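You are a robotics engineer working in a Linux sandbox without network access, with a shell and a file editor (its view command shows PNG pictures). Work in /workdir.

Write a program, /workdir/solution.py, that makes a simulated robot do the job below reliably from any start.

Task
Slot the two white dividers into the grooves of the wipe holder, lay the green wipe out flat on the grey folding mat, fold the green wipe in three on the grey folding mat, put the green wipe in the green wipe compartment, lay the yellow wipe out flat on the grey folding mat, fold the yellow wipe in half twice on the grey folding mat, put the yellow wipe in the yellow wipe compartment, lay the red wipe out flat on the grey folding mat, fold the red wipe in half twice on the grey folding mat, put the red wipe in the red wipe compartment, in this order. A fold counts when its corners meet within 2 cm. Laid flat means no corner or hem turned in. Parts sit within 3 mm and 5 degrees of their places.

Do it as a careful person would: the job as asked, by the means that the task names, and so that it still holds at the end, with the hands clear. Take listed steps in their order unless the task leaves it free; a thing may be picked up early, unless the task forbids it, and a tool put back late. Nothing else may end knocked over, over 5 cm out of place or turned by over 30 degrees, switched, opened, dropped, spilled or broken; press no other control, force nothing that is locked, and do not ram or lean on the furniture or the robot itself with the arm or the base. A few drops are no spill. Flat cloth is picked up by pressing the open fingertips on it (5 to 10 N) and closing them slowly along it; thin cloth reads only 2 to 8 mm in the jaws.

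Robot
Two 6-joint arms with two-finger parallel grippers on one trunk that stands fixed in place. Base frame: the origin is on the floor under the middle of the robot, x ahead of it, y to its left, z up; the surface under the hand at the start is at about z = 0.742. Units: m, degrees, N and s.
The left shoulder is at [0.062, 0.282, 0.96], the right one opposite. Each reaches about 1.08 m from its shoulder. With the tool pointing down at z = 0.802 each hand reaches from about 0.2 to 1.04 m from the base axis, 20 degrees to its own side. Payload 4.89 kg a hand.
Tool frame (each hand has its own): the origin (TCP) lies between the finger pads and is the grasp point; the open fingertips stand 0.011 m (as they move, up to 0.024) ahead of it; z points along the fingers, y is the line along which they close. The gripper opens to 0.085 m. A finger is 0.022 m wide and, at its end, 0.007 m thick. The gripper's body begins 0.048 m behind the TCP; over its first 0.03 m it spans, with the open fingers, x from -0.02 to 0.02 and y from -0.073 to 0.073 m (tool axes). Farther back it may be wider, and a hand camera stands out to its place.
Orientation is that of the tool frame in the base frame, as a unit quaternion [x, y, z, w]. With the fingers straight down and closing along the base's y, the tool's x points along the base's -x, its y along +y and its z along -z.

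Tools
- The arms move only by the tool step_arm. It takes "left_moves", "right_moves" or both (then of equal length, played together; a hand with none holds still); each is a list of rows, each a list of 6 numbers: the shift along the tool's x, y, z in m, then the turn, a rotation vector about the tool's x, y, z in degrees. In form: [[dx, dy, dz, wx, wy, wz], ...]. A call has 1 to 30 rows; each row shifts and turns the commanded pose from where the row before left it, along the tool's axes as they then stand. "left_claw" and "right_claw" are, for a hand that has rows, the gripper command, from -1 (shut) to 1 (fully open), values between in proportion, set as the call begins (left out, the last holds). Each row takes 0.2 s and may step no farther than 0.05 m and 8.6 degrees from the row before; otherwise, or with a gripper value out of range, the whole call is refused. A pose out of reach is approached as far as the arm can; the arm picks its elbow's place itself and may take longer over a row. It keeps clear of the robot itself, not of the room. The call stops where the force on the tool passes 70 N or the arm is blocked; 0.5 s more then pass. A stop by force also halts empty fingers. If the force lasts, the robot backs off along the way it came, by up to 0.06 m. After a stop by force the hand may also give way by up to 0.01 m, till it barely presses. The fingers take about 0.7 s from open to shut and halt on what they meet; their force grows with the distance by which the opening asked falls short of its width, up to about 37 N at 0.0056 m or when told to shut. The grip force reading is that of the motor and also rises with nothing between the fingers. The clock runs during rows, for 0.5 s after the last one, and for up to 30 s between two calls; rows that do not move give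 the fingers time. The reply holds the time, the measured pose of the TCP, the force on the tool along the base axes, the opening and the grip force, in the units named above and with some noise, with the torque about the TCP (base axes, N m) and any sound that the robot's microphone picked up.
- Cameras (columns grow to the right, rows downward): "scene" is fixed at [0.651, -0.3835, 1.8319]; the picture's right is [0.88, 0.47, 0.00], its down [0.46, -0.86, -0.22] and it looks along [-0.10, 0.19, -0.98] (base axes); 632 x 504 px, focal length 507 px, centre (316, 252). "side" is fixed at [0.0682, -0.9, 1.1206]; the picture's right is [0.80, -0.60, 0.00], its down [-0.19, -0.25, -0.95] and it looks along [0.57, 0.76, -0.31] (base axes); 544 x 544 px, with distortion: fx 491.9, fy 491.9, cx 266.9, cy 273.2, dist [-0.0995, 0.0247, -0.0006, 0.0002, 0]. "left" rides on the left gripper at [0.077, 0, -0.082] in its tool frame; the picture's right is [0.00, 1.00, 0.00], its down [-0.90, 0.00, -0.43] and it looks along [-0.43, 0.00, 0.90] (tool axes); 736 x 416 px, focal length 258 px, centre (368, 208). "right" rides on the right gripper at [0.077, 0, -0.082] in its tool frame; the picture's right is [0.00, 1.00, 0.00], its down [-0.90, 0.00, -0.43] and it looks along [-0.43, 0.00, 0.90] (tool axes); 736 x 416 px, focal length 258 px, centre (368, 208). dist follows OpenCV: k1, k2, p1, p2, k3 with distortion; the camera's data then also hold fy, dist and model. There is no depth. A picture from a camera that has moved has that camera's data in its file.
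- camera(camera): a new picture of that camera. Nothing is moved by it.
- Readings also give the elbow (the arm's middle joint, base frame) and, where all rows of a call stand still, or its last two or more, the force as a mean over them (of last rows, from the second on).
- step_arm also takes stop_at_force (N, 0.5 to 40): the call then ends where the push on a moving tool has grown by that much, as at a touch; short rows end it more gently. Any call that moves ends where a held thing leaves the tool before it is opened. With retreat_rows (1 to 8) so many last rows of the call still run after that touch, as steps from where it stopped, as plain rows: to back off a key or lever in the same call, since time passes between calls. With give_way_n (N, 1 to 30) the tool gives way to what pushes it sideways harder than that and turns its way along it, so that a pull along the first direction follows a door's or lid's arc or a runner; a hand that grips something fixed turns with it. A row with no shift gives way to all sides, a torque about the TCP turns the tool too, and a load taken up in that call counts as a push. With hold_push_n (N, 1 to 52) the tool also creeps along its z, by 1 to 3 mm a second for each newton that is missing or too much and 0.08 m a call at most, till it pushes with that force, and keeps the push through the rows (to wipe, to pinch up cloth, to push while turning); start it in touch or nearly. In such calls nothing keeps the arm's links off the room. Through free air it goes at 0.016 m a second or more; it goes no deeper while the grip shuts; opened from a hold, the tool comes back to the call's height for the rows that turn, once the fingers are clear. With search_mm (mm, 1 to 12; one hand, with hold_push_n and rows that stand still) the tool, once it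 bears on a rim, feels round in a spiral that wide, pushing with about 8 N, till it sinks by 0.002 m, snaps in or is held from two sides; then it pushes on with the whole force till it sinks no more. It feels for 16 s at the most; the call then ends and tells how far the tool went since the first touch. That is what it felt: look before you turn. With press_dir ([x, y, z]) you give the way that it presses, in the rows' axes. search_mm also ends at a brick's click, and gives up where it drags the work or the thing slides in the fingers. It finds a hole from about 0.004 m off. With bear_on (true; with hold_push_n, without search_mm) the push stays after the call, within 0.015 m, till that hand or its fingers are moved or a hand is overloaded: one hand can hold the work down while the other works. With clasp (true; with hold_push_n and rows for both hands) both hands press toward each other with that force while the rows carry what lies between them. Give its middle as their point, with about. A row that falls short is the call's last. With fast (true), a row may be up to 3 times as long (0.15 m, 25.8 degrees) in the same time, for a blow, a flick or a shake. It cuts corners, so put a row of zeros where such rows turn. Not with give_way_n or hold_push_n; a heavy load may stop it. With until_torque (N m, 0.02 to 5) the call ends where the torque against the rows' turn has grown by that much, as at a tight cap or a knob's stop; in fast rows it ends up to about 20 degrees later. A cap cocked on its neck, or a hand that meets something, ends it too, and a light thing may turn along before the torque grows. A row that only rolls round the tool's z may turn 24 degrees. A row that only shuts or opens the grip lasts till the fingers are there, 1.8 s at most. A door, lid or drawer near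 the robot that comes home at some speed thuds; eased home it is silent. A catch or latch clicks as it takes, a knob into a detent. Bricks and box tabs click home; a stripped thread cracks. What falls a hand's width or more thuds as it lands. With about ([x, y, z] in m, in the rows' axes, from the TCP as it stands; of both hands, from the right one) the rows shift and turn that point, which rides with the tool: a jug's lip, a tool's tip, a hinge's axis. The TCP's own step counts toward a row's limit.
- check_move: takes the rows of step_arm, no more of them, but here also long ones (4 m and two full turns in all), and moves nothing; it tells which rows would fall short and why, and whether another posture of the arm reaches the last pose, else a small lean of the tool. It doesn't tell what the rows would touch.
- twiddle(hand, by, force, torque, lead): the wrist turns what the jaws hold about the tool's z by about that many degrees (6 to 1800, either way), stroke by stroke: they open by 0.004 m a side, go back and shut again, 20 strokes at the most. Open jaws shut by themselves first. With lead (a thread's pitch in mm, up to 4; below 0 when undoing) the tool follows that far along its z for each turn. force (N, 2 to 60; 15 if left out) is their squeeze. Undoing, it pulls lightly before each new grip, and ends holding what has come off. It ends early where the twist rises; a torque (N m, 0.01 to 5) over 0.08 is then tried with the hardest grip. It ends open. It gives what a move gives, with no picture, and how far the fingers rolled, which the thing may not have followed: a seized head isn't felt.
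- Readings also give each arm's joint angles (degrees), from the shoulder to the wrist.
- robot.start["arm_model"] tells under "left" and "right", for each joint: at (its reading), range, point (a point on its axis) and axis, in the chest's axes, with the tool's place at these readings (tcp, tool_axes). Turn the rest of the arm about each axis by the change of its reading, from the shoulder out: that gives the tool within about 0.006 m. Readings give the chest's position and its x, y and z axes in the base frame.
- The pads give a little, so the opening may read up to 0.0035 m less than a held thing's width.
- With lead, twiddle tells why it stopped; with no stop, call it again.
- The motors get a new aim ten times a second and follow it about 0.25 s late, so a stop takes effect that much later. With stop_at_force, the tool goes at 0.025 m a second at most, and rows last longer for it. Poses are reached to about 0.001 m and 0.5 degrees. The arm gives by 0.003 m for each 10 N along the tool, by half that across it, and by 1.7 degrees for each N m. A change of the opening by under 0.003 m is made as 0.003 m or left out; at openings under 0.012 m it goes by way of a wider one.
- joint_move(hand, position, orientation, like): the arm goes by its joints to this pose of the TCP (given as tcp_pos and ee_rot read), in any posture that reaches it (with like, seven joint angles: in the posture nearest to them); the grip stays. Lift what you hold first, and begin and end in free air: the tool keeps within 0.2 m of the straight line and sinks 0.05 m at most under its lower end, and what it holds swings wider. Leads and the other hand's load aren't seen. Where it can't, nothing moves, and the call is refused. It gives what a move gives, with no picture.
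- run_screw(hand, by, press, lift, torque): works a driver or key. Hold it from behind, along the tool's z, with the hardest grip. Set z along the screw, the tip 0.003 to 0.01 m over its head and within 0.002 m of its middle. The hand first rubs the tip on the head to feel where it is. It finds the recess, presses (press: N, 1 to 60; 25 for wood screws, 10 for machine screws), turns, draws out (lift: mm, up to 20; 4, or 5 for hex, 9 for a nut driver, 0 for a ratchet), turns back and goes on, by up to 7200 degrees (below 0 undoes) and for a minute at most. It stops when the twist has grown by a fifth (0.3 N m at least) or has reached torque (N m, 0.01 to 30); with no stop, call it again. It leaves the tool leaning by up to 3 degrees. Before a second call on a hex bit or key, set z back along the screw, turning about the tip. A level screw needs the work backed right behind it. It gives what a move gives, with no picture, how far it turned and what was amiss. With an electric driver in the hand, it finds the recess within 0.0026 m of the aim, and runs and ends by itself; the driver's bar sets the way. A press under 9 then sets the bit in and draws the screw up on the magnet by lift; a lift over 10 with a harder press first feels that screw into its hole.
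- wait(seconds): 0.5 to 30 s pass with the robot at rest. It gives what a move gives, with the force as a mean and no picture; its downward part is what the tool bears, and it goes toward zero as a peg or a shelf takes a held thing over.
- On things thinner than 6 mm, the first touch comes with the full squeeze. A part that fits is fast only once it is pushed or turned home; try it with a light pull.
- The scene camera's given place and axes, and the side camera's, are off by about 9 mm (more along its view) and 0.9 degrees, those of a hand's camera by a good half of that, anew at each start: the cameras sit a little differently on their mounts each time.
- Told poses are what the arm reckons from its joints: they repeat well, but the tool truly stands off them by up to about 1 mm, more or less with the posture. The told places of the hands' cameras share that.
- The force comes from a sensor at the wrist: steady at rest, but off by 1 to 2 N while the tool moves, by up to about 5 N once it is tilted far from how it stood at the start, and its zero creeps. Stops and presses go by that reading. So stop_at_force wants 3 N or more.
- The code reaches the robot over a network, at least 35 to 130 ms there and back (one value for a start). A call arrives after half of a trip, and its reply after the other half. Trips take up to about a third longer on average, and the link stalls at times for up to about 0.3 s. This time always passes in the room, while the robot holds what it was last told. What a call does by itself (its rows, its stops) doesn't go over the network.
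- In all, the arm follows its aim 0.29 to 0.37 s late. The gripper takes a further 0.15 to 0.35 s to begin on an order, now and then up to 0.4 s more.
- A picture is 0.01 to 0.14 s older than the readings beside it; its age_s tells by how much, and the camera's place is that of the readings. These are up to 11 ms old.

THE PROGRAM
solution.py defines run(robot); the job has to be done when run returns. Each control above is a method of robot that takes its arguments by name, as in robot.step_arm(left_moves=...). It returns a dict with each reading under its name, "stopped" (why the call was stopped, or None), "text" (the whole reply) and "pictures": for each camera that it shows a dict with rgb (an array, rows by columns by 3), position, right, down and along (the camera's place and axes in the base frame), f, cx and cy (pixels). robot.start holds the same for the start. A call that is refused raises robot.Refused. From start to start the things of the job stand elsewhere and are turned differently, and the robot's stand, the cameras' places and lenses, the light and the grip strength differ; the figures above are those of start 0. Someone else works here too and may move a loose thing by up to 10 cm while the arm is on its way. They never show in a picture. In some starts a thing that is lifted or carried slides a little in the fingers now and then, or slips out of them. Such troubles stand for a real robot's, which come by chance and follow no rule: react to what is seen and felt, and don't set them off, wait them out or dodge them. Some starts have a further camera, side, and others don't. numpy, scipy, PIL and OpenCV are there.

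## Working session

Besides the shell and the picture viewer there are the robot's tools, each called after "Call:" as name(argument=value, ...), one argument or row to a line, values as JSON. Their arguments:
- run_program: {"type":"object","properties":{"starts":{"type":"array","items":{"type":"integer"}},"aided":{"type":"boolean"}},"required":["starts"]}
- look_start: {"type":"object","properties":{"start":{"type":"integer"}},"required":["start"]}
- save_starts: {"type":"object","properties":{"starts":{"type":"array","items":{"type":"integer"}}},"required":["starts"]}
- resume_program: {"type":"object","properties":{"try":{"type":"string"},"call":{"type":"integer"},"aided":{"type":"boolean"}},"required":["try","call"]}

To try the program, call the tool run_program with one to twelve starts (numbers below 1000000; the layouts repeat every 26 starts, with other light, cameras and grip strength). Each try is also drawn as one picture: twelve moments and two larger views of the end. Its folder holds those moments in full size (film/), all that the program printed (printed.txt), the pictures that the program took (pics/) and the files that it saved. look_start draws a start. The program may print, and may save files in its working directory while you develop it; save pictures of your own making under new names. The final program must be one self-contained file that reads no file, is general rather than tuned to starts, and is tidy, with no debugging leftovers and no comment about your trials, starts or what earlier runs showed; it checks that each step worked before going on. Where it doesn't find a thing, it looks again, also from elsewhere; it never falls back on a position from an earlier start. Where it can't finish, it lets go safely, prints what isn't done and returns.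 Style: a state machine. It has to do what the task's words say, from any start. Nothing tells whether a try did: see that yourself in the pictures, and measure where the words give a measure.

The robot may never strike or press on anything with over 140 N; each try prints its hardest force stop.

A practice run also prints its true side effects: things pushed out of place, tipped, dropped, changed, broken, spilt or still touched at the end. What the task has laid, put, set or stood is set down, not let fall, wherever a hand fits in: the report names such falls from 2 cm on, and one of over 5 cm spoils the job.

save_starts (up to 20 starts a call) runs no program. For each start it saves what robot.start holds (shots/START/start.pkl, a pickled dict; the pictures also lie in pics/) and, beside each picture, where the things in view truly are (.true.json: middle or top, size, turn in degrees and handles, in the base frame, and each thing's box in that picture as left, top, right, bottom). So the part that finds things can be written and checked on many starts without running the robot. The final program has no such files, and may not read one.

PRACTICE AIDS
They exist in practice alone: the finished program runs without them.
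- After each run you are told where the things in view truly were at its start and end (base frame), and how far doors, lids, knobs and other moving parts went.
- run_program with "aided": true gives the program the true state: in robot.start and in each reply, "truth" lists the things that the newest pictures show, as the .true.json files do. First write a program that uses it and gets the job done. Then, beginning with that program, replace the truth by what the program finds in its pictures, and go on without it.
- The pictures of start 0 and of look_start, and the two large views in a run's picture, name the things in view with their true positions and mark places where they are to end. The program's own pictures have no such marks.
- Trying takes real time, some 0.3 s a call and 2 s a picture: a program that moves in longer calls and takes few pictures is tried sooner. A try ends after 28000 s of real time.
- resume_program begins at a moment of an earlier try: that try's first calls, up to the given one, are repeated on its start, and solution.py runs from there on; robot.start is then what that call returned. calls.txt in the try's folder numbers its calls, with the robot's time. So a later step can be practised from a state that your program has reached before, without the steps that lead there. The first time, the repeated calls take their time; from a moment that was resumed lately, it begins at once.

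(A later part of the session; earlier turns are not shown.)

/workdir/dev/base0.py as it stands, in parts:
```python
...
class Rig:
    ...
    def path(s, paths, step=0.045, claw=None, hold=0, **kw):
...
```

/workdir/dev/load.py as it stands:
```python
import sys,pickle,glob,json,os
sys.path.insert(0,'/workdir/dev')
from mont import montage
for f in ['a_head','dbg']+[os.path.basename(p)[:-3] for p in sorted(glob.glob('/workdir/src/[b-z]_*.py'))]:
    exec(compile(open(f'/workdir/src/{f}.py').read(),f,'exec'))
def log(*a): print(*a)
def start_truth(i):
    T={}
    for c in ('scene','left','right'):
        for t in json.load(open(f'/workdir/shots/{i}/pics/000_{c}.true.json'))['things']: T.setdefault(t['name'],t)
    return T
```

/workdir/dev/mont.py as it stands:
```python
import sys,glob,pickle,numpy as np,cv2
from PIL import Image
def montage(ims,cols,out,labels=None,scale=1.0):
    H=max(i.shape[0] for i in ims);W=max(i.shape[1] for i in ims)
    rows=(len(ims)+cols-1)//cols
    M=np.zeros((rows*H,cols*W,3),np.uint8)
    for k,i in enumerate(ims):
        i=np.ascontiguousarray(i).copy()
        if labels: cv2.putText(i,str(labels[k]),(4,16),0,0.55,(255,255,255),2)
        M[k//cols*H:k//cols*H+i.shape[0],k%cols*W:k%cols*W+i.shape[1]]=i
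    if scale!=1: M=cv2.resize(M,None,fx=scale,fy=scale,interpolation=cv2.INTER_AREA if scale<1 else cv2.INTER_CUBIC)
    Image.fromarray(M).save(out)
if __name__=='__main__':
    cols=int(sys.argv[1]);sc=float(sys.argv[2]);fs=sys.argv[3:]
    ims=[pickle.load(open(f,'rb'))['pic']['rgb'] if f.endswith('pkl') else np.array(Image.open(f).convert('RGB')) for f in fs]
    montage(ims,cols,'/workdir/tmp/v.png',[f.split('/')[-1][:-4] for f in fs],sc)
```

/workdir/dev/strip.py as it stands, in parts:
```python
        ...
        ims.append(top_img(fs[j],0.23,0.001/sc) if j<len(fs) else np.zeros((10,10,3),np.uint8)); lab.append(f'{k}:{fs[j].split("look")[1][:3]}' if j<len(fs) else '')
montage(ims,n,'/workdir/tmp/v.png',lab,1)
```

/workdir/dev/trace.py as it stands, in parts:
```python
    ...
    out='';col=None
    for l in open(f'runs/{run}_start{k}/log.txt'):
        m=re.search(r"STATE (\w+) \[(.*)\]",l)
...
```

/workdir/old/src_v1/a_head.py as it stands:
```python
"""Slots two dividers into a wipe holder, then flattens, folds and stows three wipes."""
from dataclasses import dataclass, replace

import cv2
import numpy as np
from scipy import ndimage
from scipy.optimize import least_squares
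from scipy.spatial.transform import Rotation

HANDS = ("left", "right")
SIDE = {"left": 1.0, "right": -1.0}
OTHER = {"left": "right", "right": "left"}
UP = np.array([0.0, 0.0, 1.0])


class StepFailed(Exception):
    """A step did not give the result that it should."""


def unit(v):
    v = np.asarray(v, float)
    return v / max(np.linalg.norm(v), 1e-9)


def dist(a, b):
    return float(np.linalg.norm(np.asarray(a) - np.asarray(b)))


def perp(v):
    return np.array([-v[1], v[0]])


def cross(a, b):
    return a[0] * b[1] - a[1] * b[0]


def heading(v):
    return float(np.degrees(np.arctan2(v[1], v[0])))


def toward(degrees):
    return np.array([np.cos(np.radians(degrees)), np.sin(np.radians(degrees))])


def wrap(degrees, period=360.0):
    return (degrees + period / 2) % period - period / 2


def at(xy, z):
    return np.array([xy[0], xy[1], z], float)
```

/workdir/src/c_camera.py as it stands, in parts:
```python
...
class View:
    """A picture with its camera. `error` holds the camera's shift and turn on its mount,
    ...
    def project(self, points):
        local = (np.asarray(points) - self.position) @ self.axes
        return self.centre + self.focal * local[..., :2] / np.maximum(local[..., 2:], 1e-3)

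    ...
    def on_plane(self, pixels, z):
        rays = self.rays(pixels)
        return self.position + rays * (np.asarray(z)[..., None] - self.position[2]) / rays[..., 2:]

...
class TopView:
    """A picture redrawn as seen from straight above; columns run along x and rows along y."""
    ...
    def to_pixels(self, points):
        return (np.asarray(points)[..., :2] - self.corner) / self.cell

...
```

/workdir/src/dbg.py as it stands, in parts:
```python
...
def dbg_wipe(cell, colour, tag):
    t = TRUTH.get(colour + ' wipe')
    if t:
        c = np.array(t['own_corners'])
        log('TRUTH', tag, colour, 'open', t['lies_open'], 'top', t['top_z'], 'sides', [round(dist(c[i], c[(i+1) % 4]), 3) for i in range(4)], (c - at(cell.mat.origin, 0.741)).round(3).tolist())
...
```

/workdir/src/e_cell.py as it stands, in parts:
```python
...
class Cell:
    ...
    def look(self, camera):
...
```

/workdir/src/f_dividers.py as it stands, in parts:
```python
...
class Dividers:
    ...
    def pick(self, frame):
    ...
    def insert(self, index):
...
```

```bash
cd /workdir && cat > dev/folds.py <<'EOF'
"""fold / stow lines: python3 dev/folds.py RUN colourletter starts..."""
import sys,re
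run,c=sys.argv[1:3]
for k in sys.argv[3:]:
    print('==',k); col=None; st=None; last=None
    for l in open(f'runs/{run}_start{k}/log.txt'):
        l=re.sub(r'^\[ *\d+\] +','',l.rstrip())
        m=re.search(r"STATE (\w+) \['(.)",l)
        if m:
            st,col=m.groups()
            if col in c and st=='FOLD' and last and 'look0' in last: print(last); last=None
            continue
        if col is None or col not in c: continue
        l=re.sub(r'\.0\b|\.(?=[ \]])','',l); l=re.sub(r' +',' ',l).replace("'",'').replace(', ',',').replace('[ ','[').replace('TRUE ','')
        if l.startswith('look0'): last=l
        elif re.match(r'(look[12] |STOWED|SIZE|BEYOND|FAILED)',l) or (st in('STOW','FOLD') and re.match('PINCH|lean' if st=='FOLD' else 'PINCH|pinched',l)):
            print(' '+l, end='\n' if not re.match('PINCH|lean|BEYOND',l) else '')
EOF
python3 dev/folds.py 020 g 9 3 22; python3 dev/folds.py 020 g 8 14 | grep -vE "^ (SIZE 2|FAILED)" | cut -c1-170 | head -34
```

```text
== 9
look0 g 0.98 -143,-132,3 -145,144,1 129,149,11 127,-126,13
 PINCH [(l,1,0,0.0027),(r,1,0,0.0016)] lean 45 look1 g 0.7 -136,-134,3 -143,143,2 -33,146,3 -27,-129,4
 SIZE 1 [[9,8],[1,3]] miss [1 3 1 3] dent [1 1 1 1]
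 PINCH [(l,1,0,0.0027),(r,1,0,0.0024)] lean 39 look2 g 0.36 44,-124,23 29,145,20 -17,152,3 -29,-126,4
 SIZE 2 [[5,8],[10,2]] miss [7 -0 -1 6] dent [1 1 1 1]
 PINCH [(l,3,1,0.004),(r,3,1,0.0096)] pinched g 0.32 38,-121,27 30,143,28 -15,153,3 -32,-124,5
 STOWED g 0.27 137,-500,32 119,-232,31 109,-228,5 89,-500,6 max2d 11 3d 28
 BEYOND -19 [-2 -4] SIZE 2 [[-14,-29],[5,-5]] miss [6 -4 -3 3] dent [1 2 1 1]
== 3
look0 g 0.98 -147,144,2 -133,-131,14 136,-127,7 129,140,1
 PINCH [(l,1,0,0.0025),(r,1,0,0.0045)] lean 45 look1 g 0.69 -147,143,2 -133,-131,14 -27,-129,5 -25,133,12
 SIZE 1 [[10,7],[-4,6]] miss [1 4 3 2] dent [1 0 1 1]
 PINCH [(l,1,1,0.0028),(r,1,1,0.002)] lean 45 look2 g 0.37 31,146,19 47,-123,13 -9,-134,5 -23,132,9
 SIZE 2 [[10,3],[10,6]] miss [6 4 -1 -1] dent [1 2 1 2]
 PINCH [(l,3,0,0.0048),(r,3,0,0.0045)] pinched g 0.31 19,146,27 29,-116,4 -16,-134,13 -26,130,6
 STOWED g 0.37 137,-230,19 145,-492,7 94,-508,8 85,-252,10
 BEYOND 12 [10 -2] SIZE 2 [[11,21],[4,-4]] miss [5 3 9 19] dent [1 2 17 4]
== 22
 FAILED the pinch did not catch the wipe
 FAILED the wipe slipped from the fingers
look0 g 0.98 124,-121,13 126,152,13 -145,151,12 -143,-122,1
 PINCH [(l,1,0,0.0036),(r,1,0,0.0023)] lean 45 look1 g 0.65 -49,-117,4 -57,147,14 -143,152,12 -143,-122,1
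 SIZE 1 [[-3,-5],[1,3]] miss [3 5 3 6] dent [1 1 1 1]
 PINCH [(l,1,0,0.0023),(r,1,0,0.0023)] lean 45 look2 g 0.33 -41,-122,3 -44,151,9 19,153,13 14,-116,15
 SIZE 2 [[-6,-3],[14,0]] miss [8 5 -2 1] dent [1 1 1 3]
 PINCH [(l,3,2,0.0036),(r,3,2,0.0044)] pinched g 0.27 -41,-123,3 -52,148,8 4,153,19 10,-104,13
 FAILED the pinch did not catch all layers
 look2 g 0.31 -43,-124,3 -56,146,7 14,153,15 8,-108,17
 SIZE 2 [[-13,-2],[17,-2]] miss [9 7 -1 3] dent [2 1 2 1]
 PINCH [(l,3,2,0.0061),(r,3,2,0.0053)] pinched g 0.26 -43,-127,3 -60,144,8 -1,152,21 1,-103,17
 STOWED g 0.31 79,-505,5 74,-233,9 146,-233,12 117,-492,24 max2d 40 3d 44
 BEYOND -16 [-4 4] SIZE 2 [[-15,-3],[18,-15]] miss [13 1 -0 9] dent [3 2 2 6]
== 8
look0 g 0.95 -139,151,1 -136,-127,4 113,-123,1 114,149,1
 PINCH [(l,1,2,0.0029),(r,1,2,0.0085)] lean 45 look1 g 0.63 -139,150,1 -136,-127,4 -46,-116,18 -49,152,17
 SIZE 1 [[-11,-0],[6,12]] miss [3 6 4 5] dent [1 1 2 1]
 PINCH [(l,1,0,0.0029),(r,1,0,0.0029)] lean 45 look2 g 0.33 31,146,18 13,-124,22 -35,-118,16 -28,155,18
 PINCH [(l,3,1,0.004),(r,3,1,0.0036)] pinched g 0.28 17,142,29 10,-122,19 -40,-117,16 -27,155,18
 look2 g 0.33 28,147,21 12,-123,20 -42,-116,16 -32,156,16
 PINCH [(l,3,1,0.0032),(r,3,1,0.004)] pinched g 0.28 16,149,17 -0,-123,18 -47,-116,17 -35,157,14
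 look2 g 0.33 18,147,24 1,-124,16 -53,-115,18 -42,156,15
 PINCH [(l,3,1,0.0032),(r,3,1,0.0036)] pinched g 0.27 11,147,18 -7,-122,19 -52,-115,18 -42,156,14
 look2 g 0.33 14,146,21 -7,-124,17 -56,-115,18 -46,156,14
 PINCH [(l,3,2,0.0088),(r,3,2,0.0032)] pinched g 0.28 13,144,20 -13,-124,18 -58,-114,17 -48,155,13
 look2 g 0.33 16,145,18 -14,-125,17 -62,-113,17 -49,155,14
 PINCH [(l,3,1,0.0032),(r,3,1,0.0032)] pinched g 0.27 14,145,15 -20,-125,18 -67,-111,15 -48,156,15
 look2 g 0.31 15,145,20 -20,-126,16 -70,-110,16 -51,155,15
 PINCH [(l,3,1,0.004),(r,3,1,0.0036)] pinched g 0.26 5,146,16 -24,-123,19 -73,-110,15 -51,157,14
 look2 g 0.3 12,144,18 -25,-125,18 -73,-110,15 -57,155,12
look0 g 0.97 133,148,12 127,-124,12 -141,-127,9 -138,149,6
 PINCH [(l,1,1,0.006),(r,1,1,0.004)] lean 45== 14
look0 g 0.97 -130,-141,6 137,-130,6 127,137,11 -144,130,1
 PINCH [(l,1,0,0.0016),(r,1,0,0.0027)] lean 45 look1 g 0.69 -130,-141,6 -21,-133,16 -36,136,4 -144,130,1
 SIZE 1 [[4,14],[-0,6]] miss [7 3 5 2] dent [1 1 1 3]
 PINCH [(l,1,1,0.0073),(r,1,1,0.0032)] lean 27 look2 g 0.37 37,-139,9 -10,-134,16 -30,139,5 28,125,22
 PINCH [(l,3,1,0.0073),(r,3,1,0.0032)] pinched g 0.33 31,-138,7 -10,-134,16 -28,140,4 22,129,28 max2d 41 3d 42
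 look2 g 0.35 30,-139,6 -18,-133,16 -30,139,5 24,127,30
 PINCH [(l,3,1,0.0073),(r,3,1,0.0032)] pinched g 0.32 26,-141,4 -24,-133,16 -31,141,3 16,126,33
 look2 g 0.35 19,-141,6 -29,-133,15 -35,140,3 27,124,32
 PINCH [(l,3,1,0.0065),(r,3,1,0.0032)] pinched g 0.31 18,-143,4 -30,-133,16 -40,138,3 15,129,32
 look2 g 0.34 18,-143,5 -31,-133,16 -43,136,4 20,122,34
 PINCH [(l,3,1,0.0067),(r,3,1,0.0027)] pinched g 0.32 12,-145,4 -36,-133,16 -45,137,3 13,128,32
 look2 g 0.35 9,-145,6 -40,-133,16 -46,135,4 19,118,34
 PINCH [(l,3,1,0.0059),(r,3,1,0.0043)] pinched g 0.32 9,-144,6 -41,-133,16 -44,137,3 14,127,32
 STOWED g 0.35 120,-487,9 80,-491,14 88,-245,6 137,-241,46 max2d 40 3d 41
 BEYOND 11 [11 -4] SIZE 2 [[50,6],[-22,-6]] miss [9 13 24 21] dent [11 3 16 7]
```

```bash
cd /workdir && cat > dev/pick.py <<'EOF'
"""top views of the looks that precede TRUE lines matching a pattern: python3 dev/pick.py RUN 'look2 g' half cols scale starts..."""
import sys,re,glob
sys.path.insert(0,'/workdir/dev')
from load import *
run,pat,half,cols,scale=sys.argv[1],sys.argv[2],float(sys.argv[3]),int(sys.argv[4]),float(sys.argv[5])
ims=[]; nmax=int(os.environ.get('N',99))
for k in sys.argv[6:]:
    n=0
    for l in open(f'runs/{run}_start{k}/log.txt'):
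        m=re.search(r' look (\d+) (\w+)',l)
        if m: f=f'runs/{run}_start{k}/look{int(m.group(1)):03d}_{m.group(2)}.pkl'
        m=re.search(r'TRUE ('+pat+')',l)
        if m and n<nmax:
            n+=1
            d=pickle.load(open(f,'rb')); p=d['pic']; p['rgb']=p['rgb'].astype(np.float32)*d['gains'].astype(np.float32); v=View(d['name'],p,d['error'])
            c={'g':'green','y':'yellow','r':'red'}[re.search(r'TRUE \S+ (.)',l).group(1)]; t=d['truth'][c+' wipe']
            top=TopView(v,np.array(t['centre'][:2]),half,cell=0.001/scale)
            im=np.clip(top.rgb*float(os.environ.get('G',1.3)),0,255).astype(np.uint8)[...,::-1].copy()
            if not os.environ.get('NOMARK'):
                for q in t['own_corners']:
                    u=top.to_pixels(v.on_plane(v.project(np.array(q)),MAT_Z)); cv2.circle(im,(int(u[0]),int(u[1])),2,(255,0,255),-1)
            im=np.ascontiguousarray(np.rot90(im.transpose(1,0,2),2))
            cv2.putText(im,f'{k} {m.group(1)} #{f[-13:-9].strip("k_")}',(3,12),0,0.4,(255,255,255),1); ims.append(im)
while len(ims)%cols: ims.append(np.zeros_like(ims[0]))
cv2.imwrite('tmp/v.png',np.vstack([np.hstack(ims[i:i+cols]) for i in range(0,len(ims),cols)]))
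EOF
N=3 python3 dev/pick.py 020 'look[12] g|STOWED g' 0.17 3 1.1 9 3 22
```

```text
(no output)
```

View /workdir/tmp/v.png

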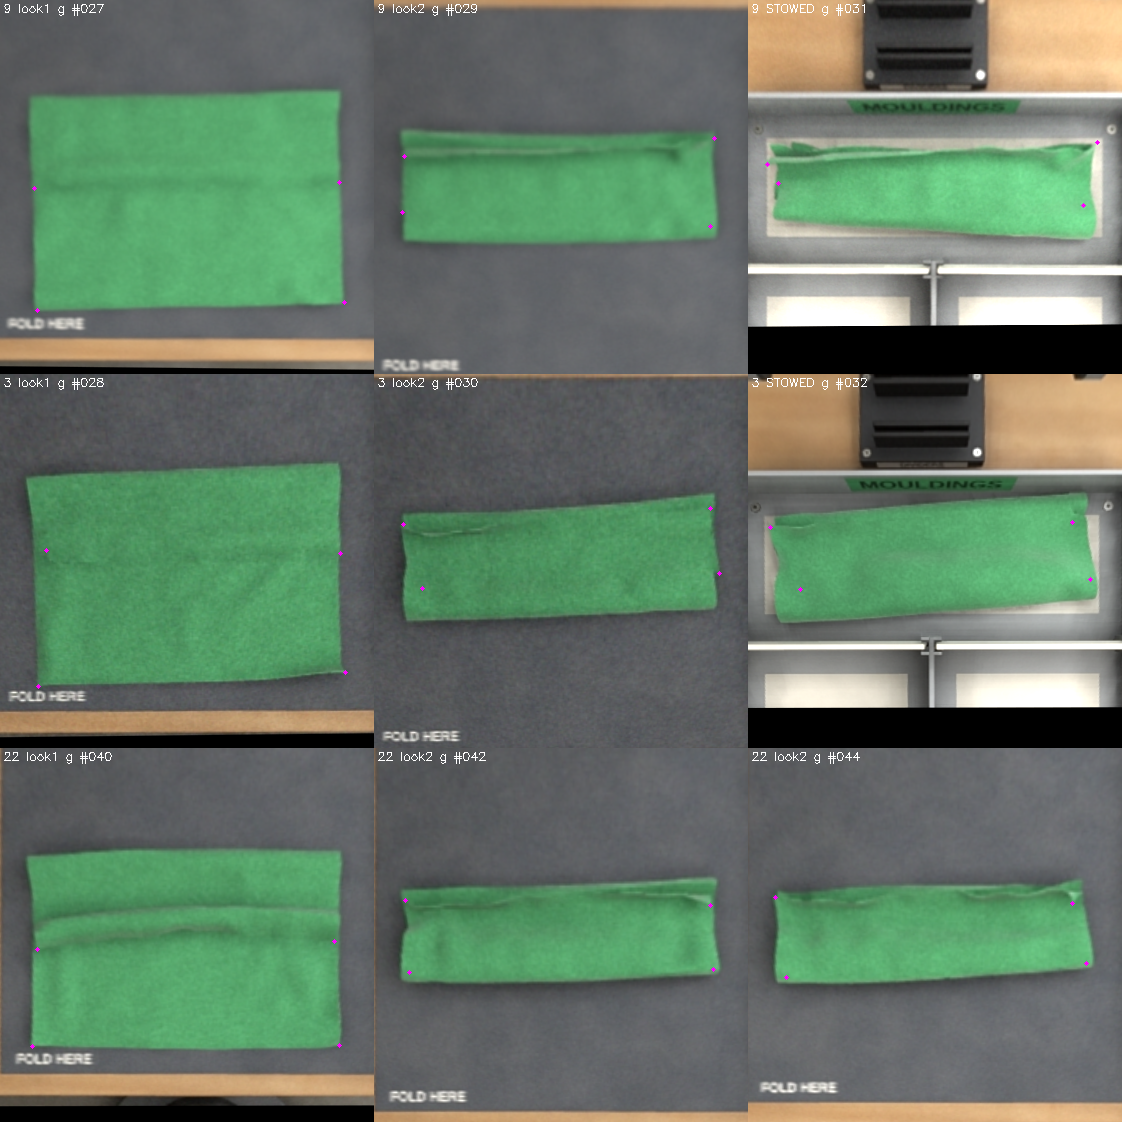

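```bash
cd /workdir && wc -l src/*.py dev/*.py && cat src/a_head.py src/dbg.py src/b_motion.py
```

```text
    53 src/a_head.py
   171 src/b_motion.py
   113 src/c_camera.py
   161 src/d_survey.py
    57 src/dbg.py
   110 src/e_cell.py
   168 src/f_dividers.py
   123 src/g_shape.py
   203 src/h_cloth.py
   204 src/i_flat.py
   112 src/j_fold.py
   178 src/k_job.py
    61 dev/base0.py
    36 dev/common.py
    24 dev/e1.py
    61 dev/e10.py
    30 dev/e2.py
    32 dev/e3.py
     9 dev/e4.py
    60 dev/e5.py
    37 dev/e6.py
    40 dev/e7.py
    19 dev/e8.py
    88 dev/e9.py
    17 dev/folds.py
     2 dev/full.py
     1 dev/guard.py
    11 dev/load.py
    16 dev/mont.py
    25 dev/pick.py
    16 dev/restore.py
     5 dev/snaps.py
    14 dev/strip.py
    16 dev/tops.py
    16 dev/trace.py
    32 dev/x_common.py
    17 dev/xp.py
  2338 total
"""Slots two dividers into a wipe holder, then flattens, folds and stows three wipes."""
from collections import Counter
from dataclasses import dataclass, replace
from enum import Enum, auto

import cv2
import numpy as np
from scipy import ndimage
from scipy.optimize import least_squares
from scipy.spatial.transform import Rotation

HANDS = ("left", "right")
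SIDE = {"left": 1.0, "right": -1.0}
OTHER = {"left": "right", "right": "left"}
UP = np.array([0.0, 0.0, 1.0])


class StepFailed(Exception):
    """A step did not give the result that it should."""


def unit(v):
    v = np.asarray(v, float)
    return v / max(np.linalg.norm(v), 1e-9)


def dist(a, b):
    return float(np.linalg.norm(np.asarray(a) - np.asarray(b)))


def perp(v):
    return np.array([-v[1], v[0]])


def cross(a, b):
    return a[0] * b[1] - a[1] * b[0]


def heading(v):
    return float(np.degrees(np.arctan2(v[1], v[0])))


def toward(degrees):
    return np.array([np.cos(np.radians(degrees)), np.sin(np.radians(degrees))])


def wrap(degrees, period=360.0):
    return (degrees + period / 2) % period - period / 2


def at(xy, z):
    return np.array([xy[0], xy[1], z], float)


import time, pickle, os, sys, json  #DBG
np.set_printoptions(precision=4, suppress=True, linewidth=200)
T0 = time.time()
def log(*a):
    with open('log.txt', 'a') as f: print(f'[{time.time()-T0:5.0f}]', *a, file=f)
NCALL = [0]
def dbg_move(arms, part, t_real, t_sim, options):
    L = arms.reading
    for t in L.get('truth') or []:
        if t['name'].endswith('wipe'): TRUTH[t['name']] = t
    s = ' '.join(f"{h[0]} {L[h+'_tcp_pos']} e{1000*dist(L[h+'_tcp_pos'],part[h][-1].pos):.0f} F{L[h+'_force']} o{L[h+'_opening']}" for h in part)
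    extra = [l for l in L['text'].split('\n') if not (l.startswith(('t:', 'left_', 'right_', 'chest', 'truth')) or 'joints allow' in l)]
    log(f"  t={L['t']:.1f} ({L['t']-t_sim:.1f}s, real {time.time()-t_real:.1f})", s, options or '', (L['stopped'] or '')[:110], [e[:200] for e in extra if not L['stopped'] or e[:30] not in L['stopped']] or '')
def truth_of(reply, name):
    return [t for t in (reply.get('truth') or []) if t['name'] == name]
def save_img(name, rgb):
    cv2.imwrite(name + '.jpg', np.ascontiguousarray(rgb[..., ::-1]), [cv2.IMWRITE_JPEG_QUALITY, 92])
def save_pkl(name, obj):
    pickle.dump(obj, open(name + '.pkl', 'wb'))
TRUTH = {}
NLOOK = [0]
def dbg_look(cell, view, reply):
    NLOOK[0] += 1
    TRUTH.pop('white divider', None)
    for t in reply.get('truth') or []:
        if t['name'] == 'white divider': TRUTH.setdefault(t['name'], []).append(t)
        else: TRUTH[t['name']] = t
    pic = dict(view.picture); pic['rgb'] = np.asarray(reply['pictures'][view.name]['rgb'])
    save_pkl(f'look{NLOOK[0]:03d}_{view.name}', {'pic': pic, 'name': view.name, 'error': cell.errors[view.name], 'gains': cell.gains[view.name], 'truth': dict(TRUTH), 'mat': cell.mat and (cell.mat.origin, cell.mat.turn), 'holder': cell.holder and (cell.holder.origin, cell.holder.turn), 't': cell.arms.reading['t']})
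    log('look', NLOOK[0], view.name)
def dbg_wipe(cell, colour, tag):
    t = TRUTH.get(colour + ' wipe')
    if t:
        c = np.array(t['own_corners'])
        log('TRUTH', tag, colour, 'open', t['lies_open'], 'top', t['top_z'], 'sides', [round(dist(c[i], c[(i+1) % 4]), 3) for i in range(4)], (c - at(cell.mat.origin, 0.741)).round(3).tolist())
def guarded(f):
    def g(robot):
        try: f(robot)
        except Exception:
            import traceback; log(traceback.format_exc()); print('EXC', traceback.format_exc()[-200:])
    return g
NSNAP = [0]
def snap(robot, hand, crop=True):
    p = np.asarray(robot.camera(camera=hand)['pictures'][hand]['rgb']); NSNAP[0] += 1
    save_img(f'snap{NSNAP[0]:02d}', p[110:340, 208:528] if crop is True else p[crop] if crop else p)
P = dict(drop=1.15, hold=0.018, inset=0.025, second=0.06, aside=0.002, beyond1=0.002, beyond2=0.008, spine=0.012, looks=60, redo=True)
def start_number():
    try: return int(os.getcwd().split('start')[-1])
    except ValueError: return 0
def dbg_fold(cell, colour, tag):
    t = TRUTH.get(colour + ' wipe')
    if not t: return
    c = 1000 * (np.array(t['own_corners']) - at(cell.mat.origin, 0.741))
    d = c[:, None] - c[None]; d2 = np.linalg.norm(d[..., :2], axis=-1); d3 = np.linalg.norm(d, axis=-1)
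    near = (d2 < 45)
    log('TRUE', tag, colour[0], t['lies_open'], ' '.join('%.0f,%.0f,%.0f' % tuple(p) for p in c), 'max2d %.0f 3d %.0f' % (d2[near].max(), d3[near].max()) if near.sum() > 4 else '')

# ---------------------------------------------------------------- arms

FULL_OPENING = 0.085
TIP = 0.024                 # fingertips ahead of the TCP with the jaws nearly shut
FINGER = 0.007              # thickness of a fingertip
TOOL_LENGTH = 0.242         # wrist centre to TCP
WRIST_LINK = 0.100
WRIST_OFFSET = 0.134        # wrist centre beside the plane of the arm
ARM_SPAN = 0.812            # upper arm and forearm, almost stretched


@dataclass(frozen=True)
class Pose:
    """A TCP pose. The hand camera faces along `yaw`; `lean` is the horizontal
    direction in which the fingers point, its length their angle from the vertical."""
    pos: np.ndarray
    yaw: float = 0.0
    lean: tuple = (0.0, 0.0)

    @property
    def axes(self):
        tilt = Rotation.from_rotvec([self.lean[1], -self.lean[0], 0.0], degrees=True)
        turn = Rotation.from_euler("z", self.yaw, degrees=True)
        return (tilt * turn).as_matrix() @ np.diag([-1.0, 1.0, -1.0])

    @property
    def tip(self):
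        return self.pos + TIP * self.axes[:, 2]

    @staticmethod
    def with_tip(tip, yaw=0.0, lean=(0.0, 0.0)):
        pose = Pose(np.asarray(tip, float), yaw, tuple(lean))
        return pose.shifted(-TIP * pose.axes[:, 2])

    @staticmethod
    def from_axes(pos, axes, near_yaw):
        z = axes[:, 2]
        lean = unit(z[:2]) * np.degrees(np.arccos(np.clip(-z[2], -1, 1)))
        turn = Pose(pos, 0.0, lean).axes.T @ axes
        yaw = -np.degrees(np.arctan2(turn[1, 0], turn[0, 0]))
        return Pose(np.array(pos, float), near_yaw + wrap(yaw - near_yaw), tuple(lean))

    def shifted(self, by):
        return replace(self, pos=self.pos + np.asarray(by, float))

    def raised(self, by):
        return self.shifted(by * UP)

    def at_height(self, z):
        return replace(self, pos=at(self.pos, z))

    def blend(self, other, t):
        lean = (1 - t) * np.asarray(self.lean) + t * np.asarray(other.lean)
        return Pose((1 - t) * self.pos + t * other.pos, (1 - t) * self.yaw + t * other.yaw, tuple(lean))

    def angle_to(self, other):
        return float(np.hypot(self.yaw - other.yaw, dist(self.lean, other.lean)))


def eased(poses, rows):
    if rows == 1:
        return poses
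    table = np.array([[*p.pos, p.yaw, *p.lean] for p in poses])
    table = np.pad(table, ((rows - 1, rows - 1), (0, 0)), mode="edge")
    means = np.lib.stride_tricks.sliding_window_view(table, rows, axis=0).mean(axis=-1)
    return [Pose(m[:3], m[3], tuple(m[4:])) for m in means]


def claw_for(opening):
    return float(np.clip(2 * opening / FULL_OPENING - 1, -1, 1))


class Arms:
    """Turns paths of poses into step_arm calls and keeps track of the commanded poses."""

    def __init__(self, robot):
        self.robot = robot
        self.reading = robot.start
        chest = np.array(robot.start["chest position"])
        self.shoulder = {h: chest + robot.start["arm_model"][h]["point"][0] for h in HANDS}
        self.aim = {h: self.measured(h) for h in HANDS}

    def measured(self, hand):
        axes = Rotation.from_quat(self.reading[hand + "_ee_rot"]).as_matrix()
        joints = self.reading[hand + "_joint angles"]
        return Pose.from_axes(self.reading[hand + "_tcp_pos"], axes, SIDE[hand] * (joints[-1] - joints[0]))

    def opening(self, hand):
        return self.reading[hand + "_opening"]

    def force(self, hand):
        return np.array(self.reading.get(hand + "_mean force", self.reading[hand + "_force"]))

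    def links(self, hand, pose):
        """The wrist centre, the end of the forearm and the heading of the arm's plane."""
        z = pose.axes[:, 2]
        centre = pose.pos - TOOL_LENGTH * z
        out = (centre - self.shoulder[hand])[:2]
        offset = np.degrees(np.arcsin(min(1.0, WRIST_OFFSET / np.linalg.norm(out))))
        azimuth = heading(out) + SIDE[hand] * offset
        normal = at(perp(toward(azimuth)), 0.0)
        forearm_end = centre - WRIST_LINK * unit(np.cross(z, normal)) + SIDE[hand] * WRIST_OFFSET * normal
        return centre, forearm_end, azimuth

    def spare_reach(self, hand, pose):
        """How far the pose is inside the arm's reach (m); below zero it is out of reach."""
        _, forearm_end, azimuth = self.links(hand, pose)
        span = dist(forearm_end, self.shoulder[hand])
        return min(ARM_SPAN - span, span - 0.17, (165.0 - abs(pose.yaw - azimuth)) / 100)

    def within_reach(self, hand, pose, level=False, spare=0.012):
        """The pose, leaned outward about the fingertips as far as the reach asks for.
        With `level` it leans only about the closing line, so both fingertips stay equally high."""
        out = unit((pose.pos - self.shoulder[hand])[:2])
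        if level:
            out = toward(pose.yaw) * np.sign(out @ toward(pose.yaw))
        tries = [Pose.with_tip(pose.tip, pose.yaw, np.asarray(pose.lean) + angle * out) for angle in range(0, 46, 3)]
        fitting = [p for p in tries if self.spare_reach(hand, p) >= spare]
        return fitting[0] if fitting else max(tries, key=lambda p: self.spare_reach(hand, p))

    def move(self, paths, step=0.048, opening=None, rest=0, ease=1, **options):
        """Leads one or both hands through their poses; returns why it was stopped, or None.
        `ease` spreads each change of speed over so many rows, which keeps a hanging cloth from swinging."""
        paths = {h: [p] if isinstance(p, Pose) else list(p) for h, p in paths.items()}
        turn_step = 24.0 if options.get("fast") else 8.3
        poses = {h: [self.aim[h]] for h in paths}
        for goals in zip(*paths.values()):
            legs = [(h, poses[h][-1], goal) for h, goal in zip(paths, goals)]
            count = max(max(dist(a.pos, b.pos) / step, a.angle_to(b) / turn_step) for _, a, b in legs)
            count = max(1, int(np.ceil(count)))
            for h, a, b in legs:
                poses[h] += [a.blend(b, k / count) for k in range(1, count + 1)]
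        for h in paths:
            poses[h] = eased(poses[h], ease) + [poses[h][-1]] * rest
        total = len(next(iter(poses.values()))) - 1
        for first in range(0, total, 30):
            part = {h: poses[h][first:first + 31] for h in paths}
            call = {h + "_moves": [self._row(a, b) for a, b in zip(p, p[1:])] for h, p in part.items()}
            if opening is not None:
                call.update({h + "_claw": claw_for(opening) for h in paths})
            t_real, t_sim = time.time(), self.reading["t"]  #DBG
            self.reading = self.robot.step_arm(**call, **options)
            dbg_move(self, part, t_real, t_sim, options)  #DBG
            for h in paths:
                self._track(h, part[h][-1], pressing=bool(options.keys() & {"hold_push_n", "stop_at_force"}))
            if self.reading["stopped"]:
                return self.reading["stopped"]
        return None

    def grip(self, hands, opening, rest=0, **options):
        return self.move({h: self.aim[h] for h in hands}, opening=opening, rest=rest, **options)

    def wait(self, seconds):
        self.reading = self.robot.wait(seconds=seconds)

    def _track(self, hand, wanted, pressing):
        """Where the arm did not get to its aim, the robot goes on from where the tool stands."""
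        actual = self.measured(hand)
        if pressing:
            along = actual.axes[:, 2]
            actual = actual.shifted(0.0003 * max(0.0, -self.force(hand) @ along) * along)
        arrived = dist(actual.pos, wanted.pos) < 0.0012 and actual.angle_to(wanted) < 0.7
        self.aim[hand] = wanted if arrived else actual

    @staticmethod
    def _row(a, b):
        shift = a.axes.T @ (b.pos - a.pos)
        turn = Rotation.from_matrix(a.axes.T @ b.axes).as_rotvec(degrees=True)
        return [round(float(v), 6) for v in (*shift, *turn)]
```

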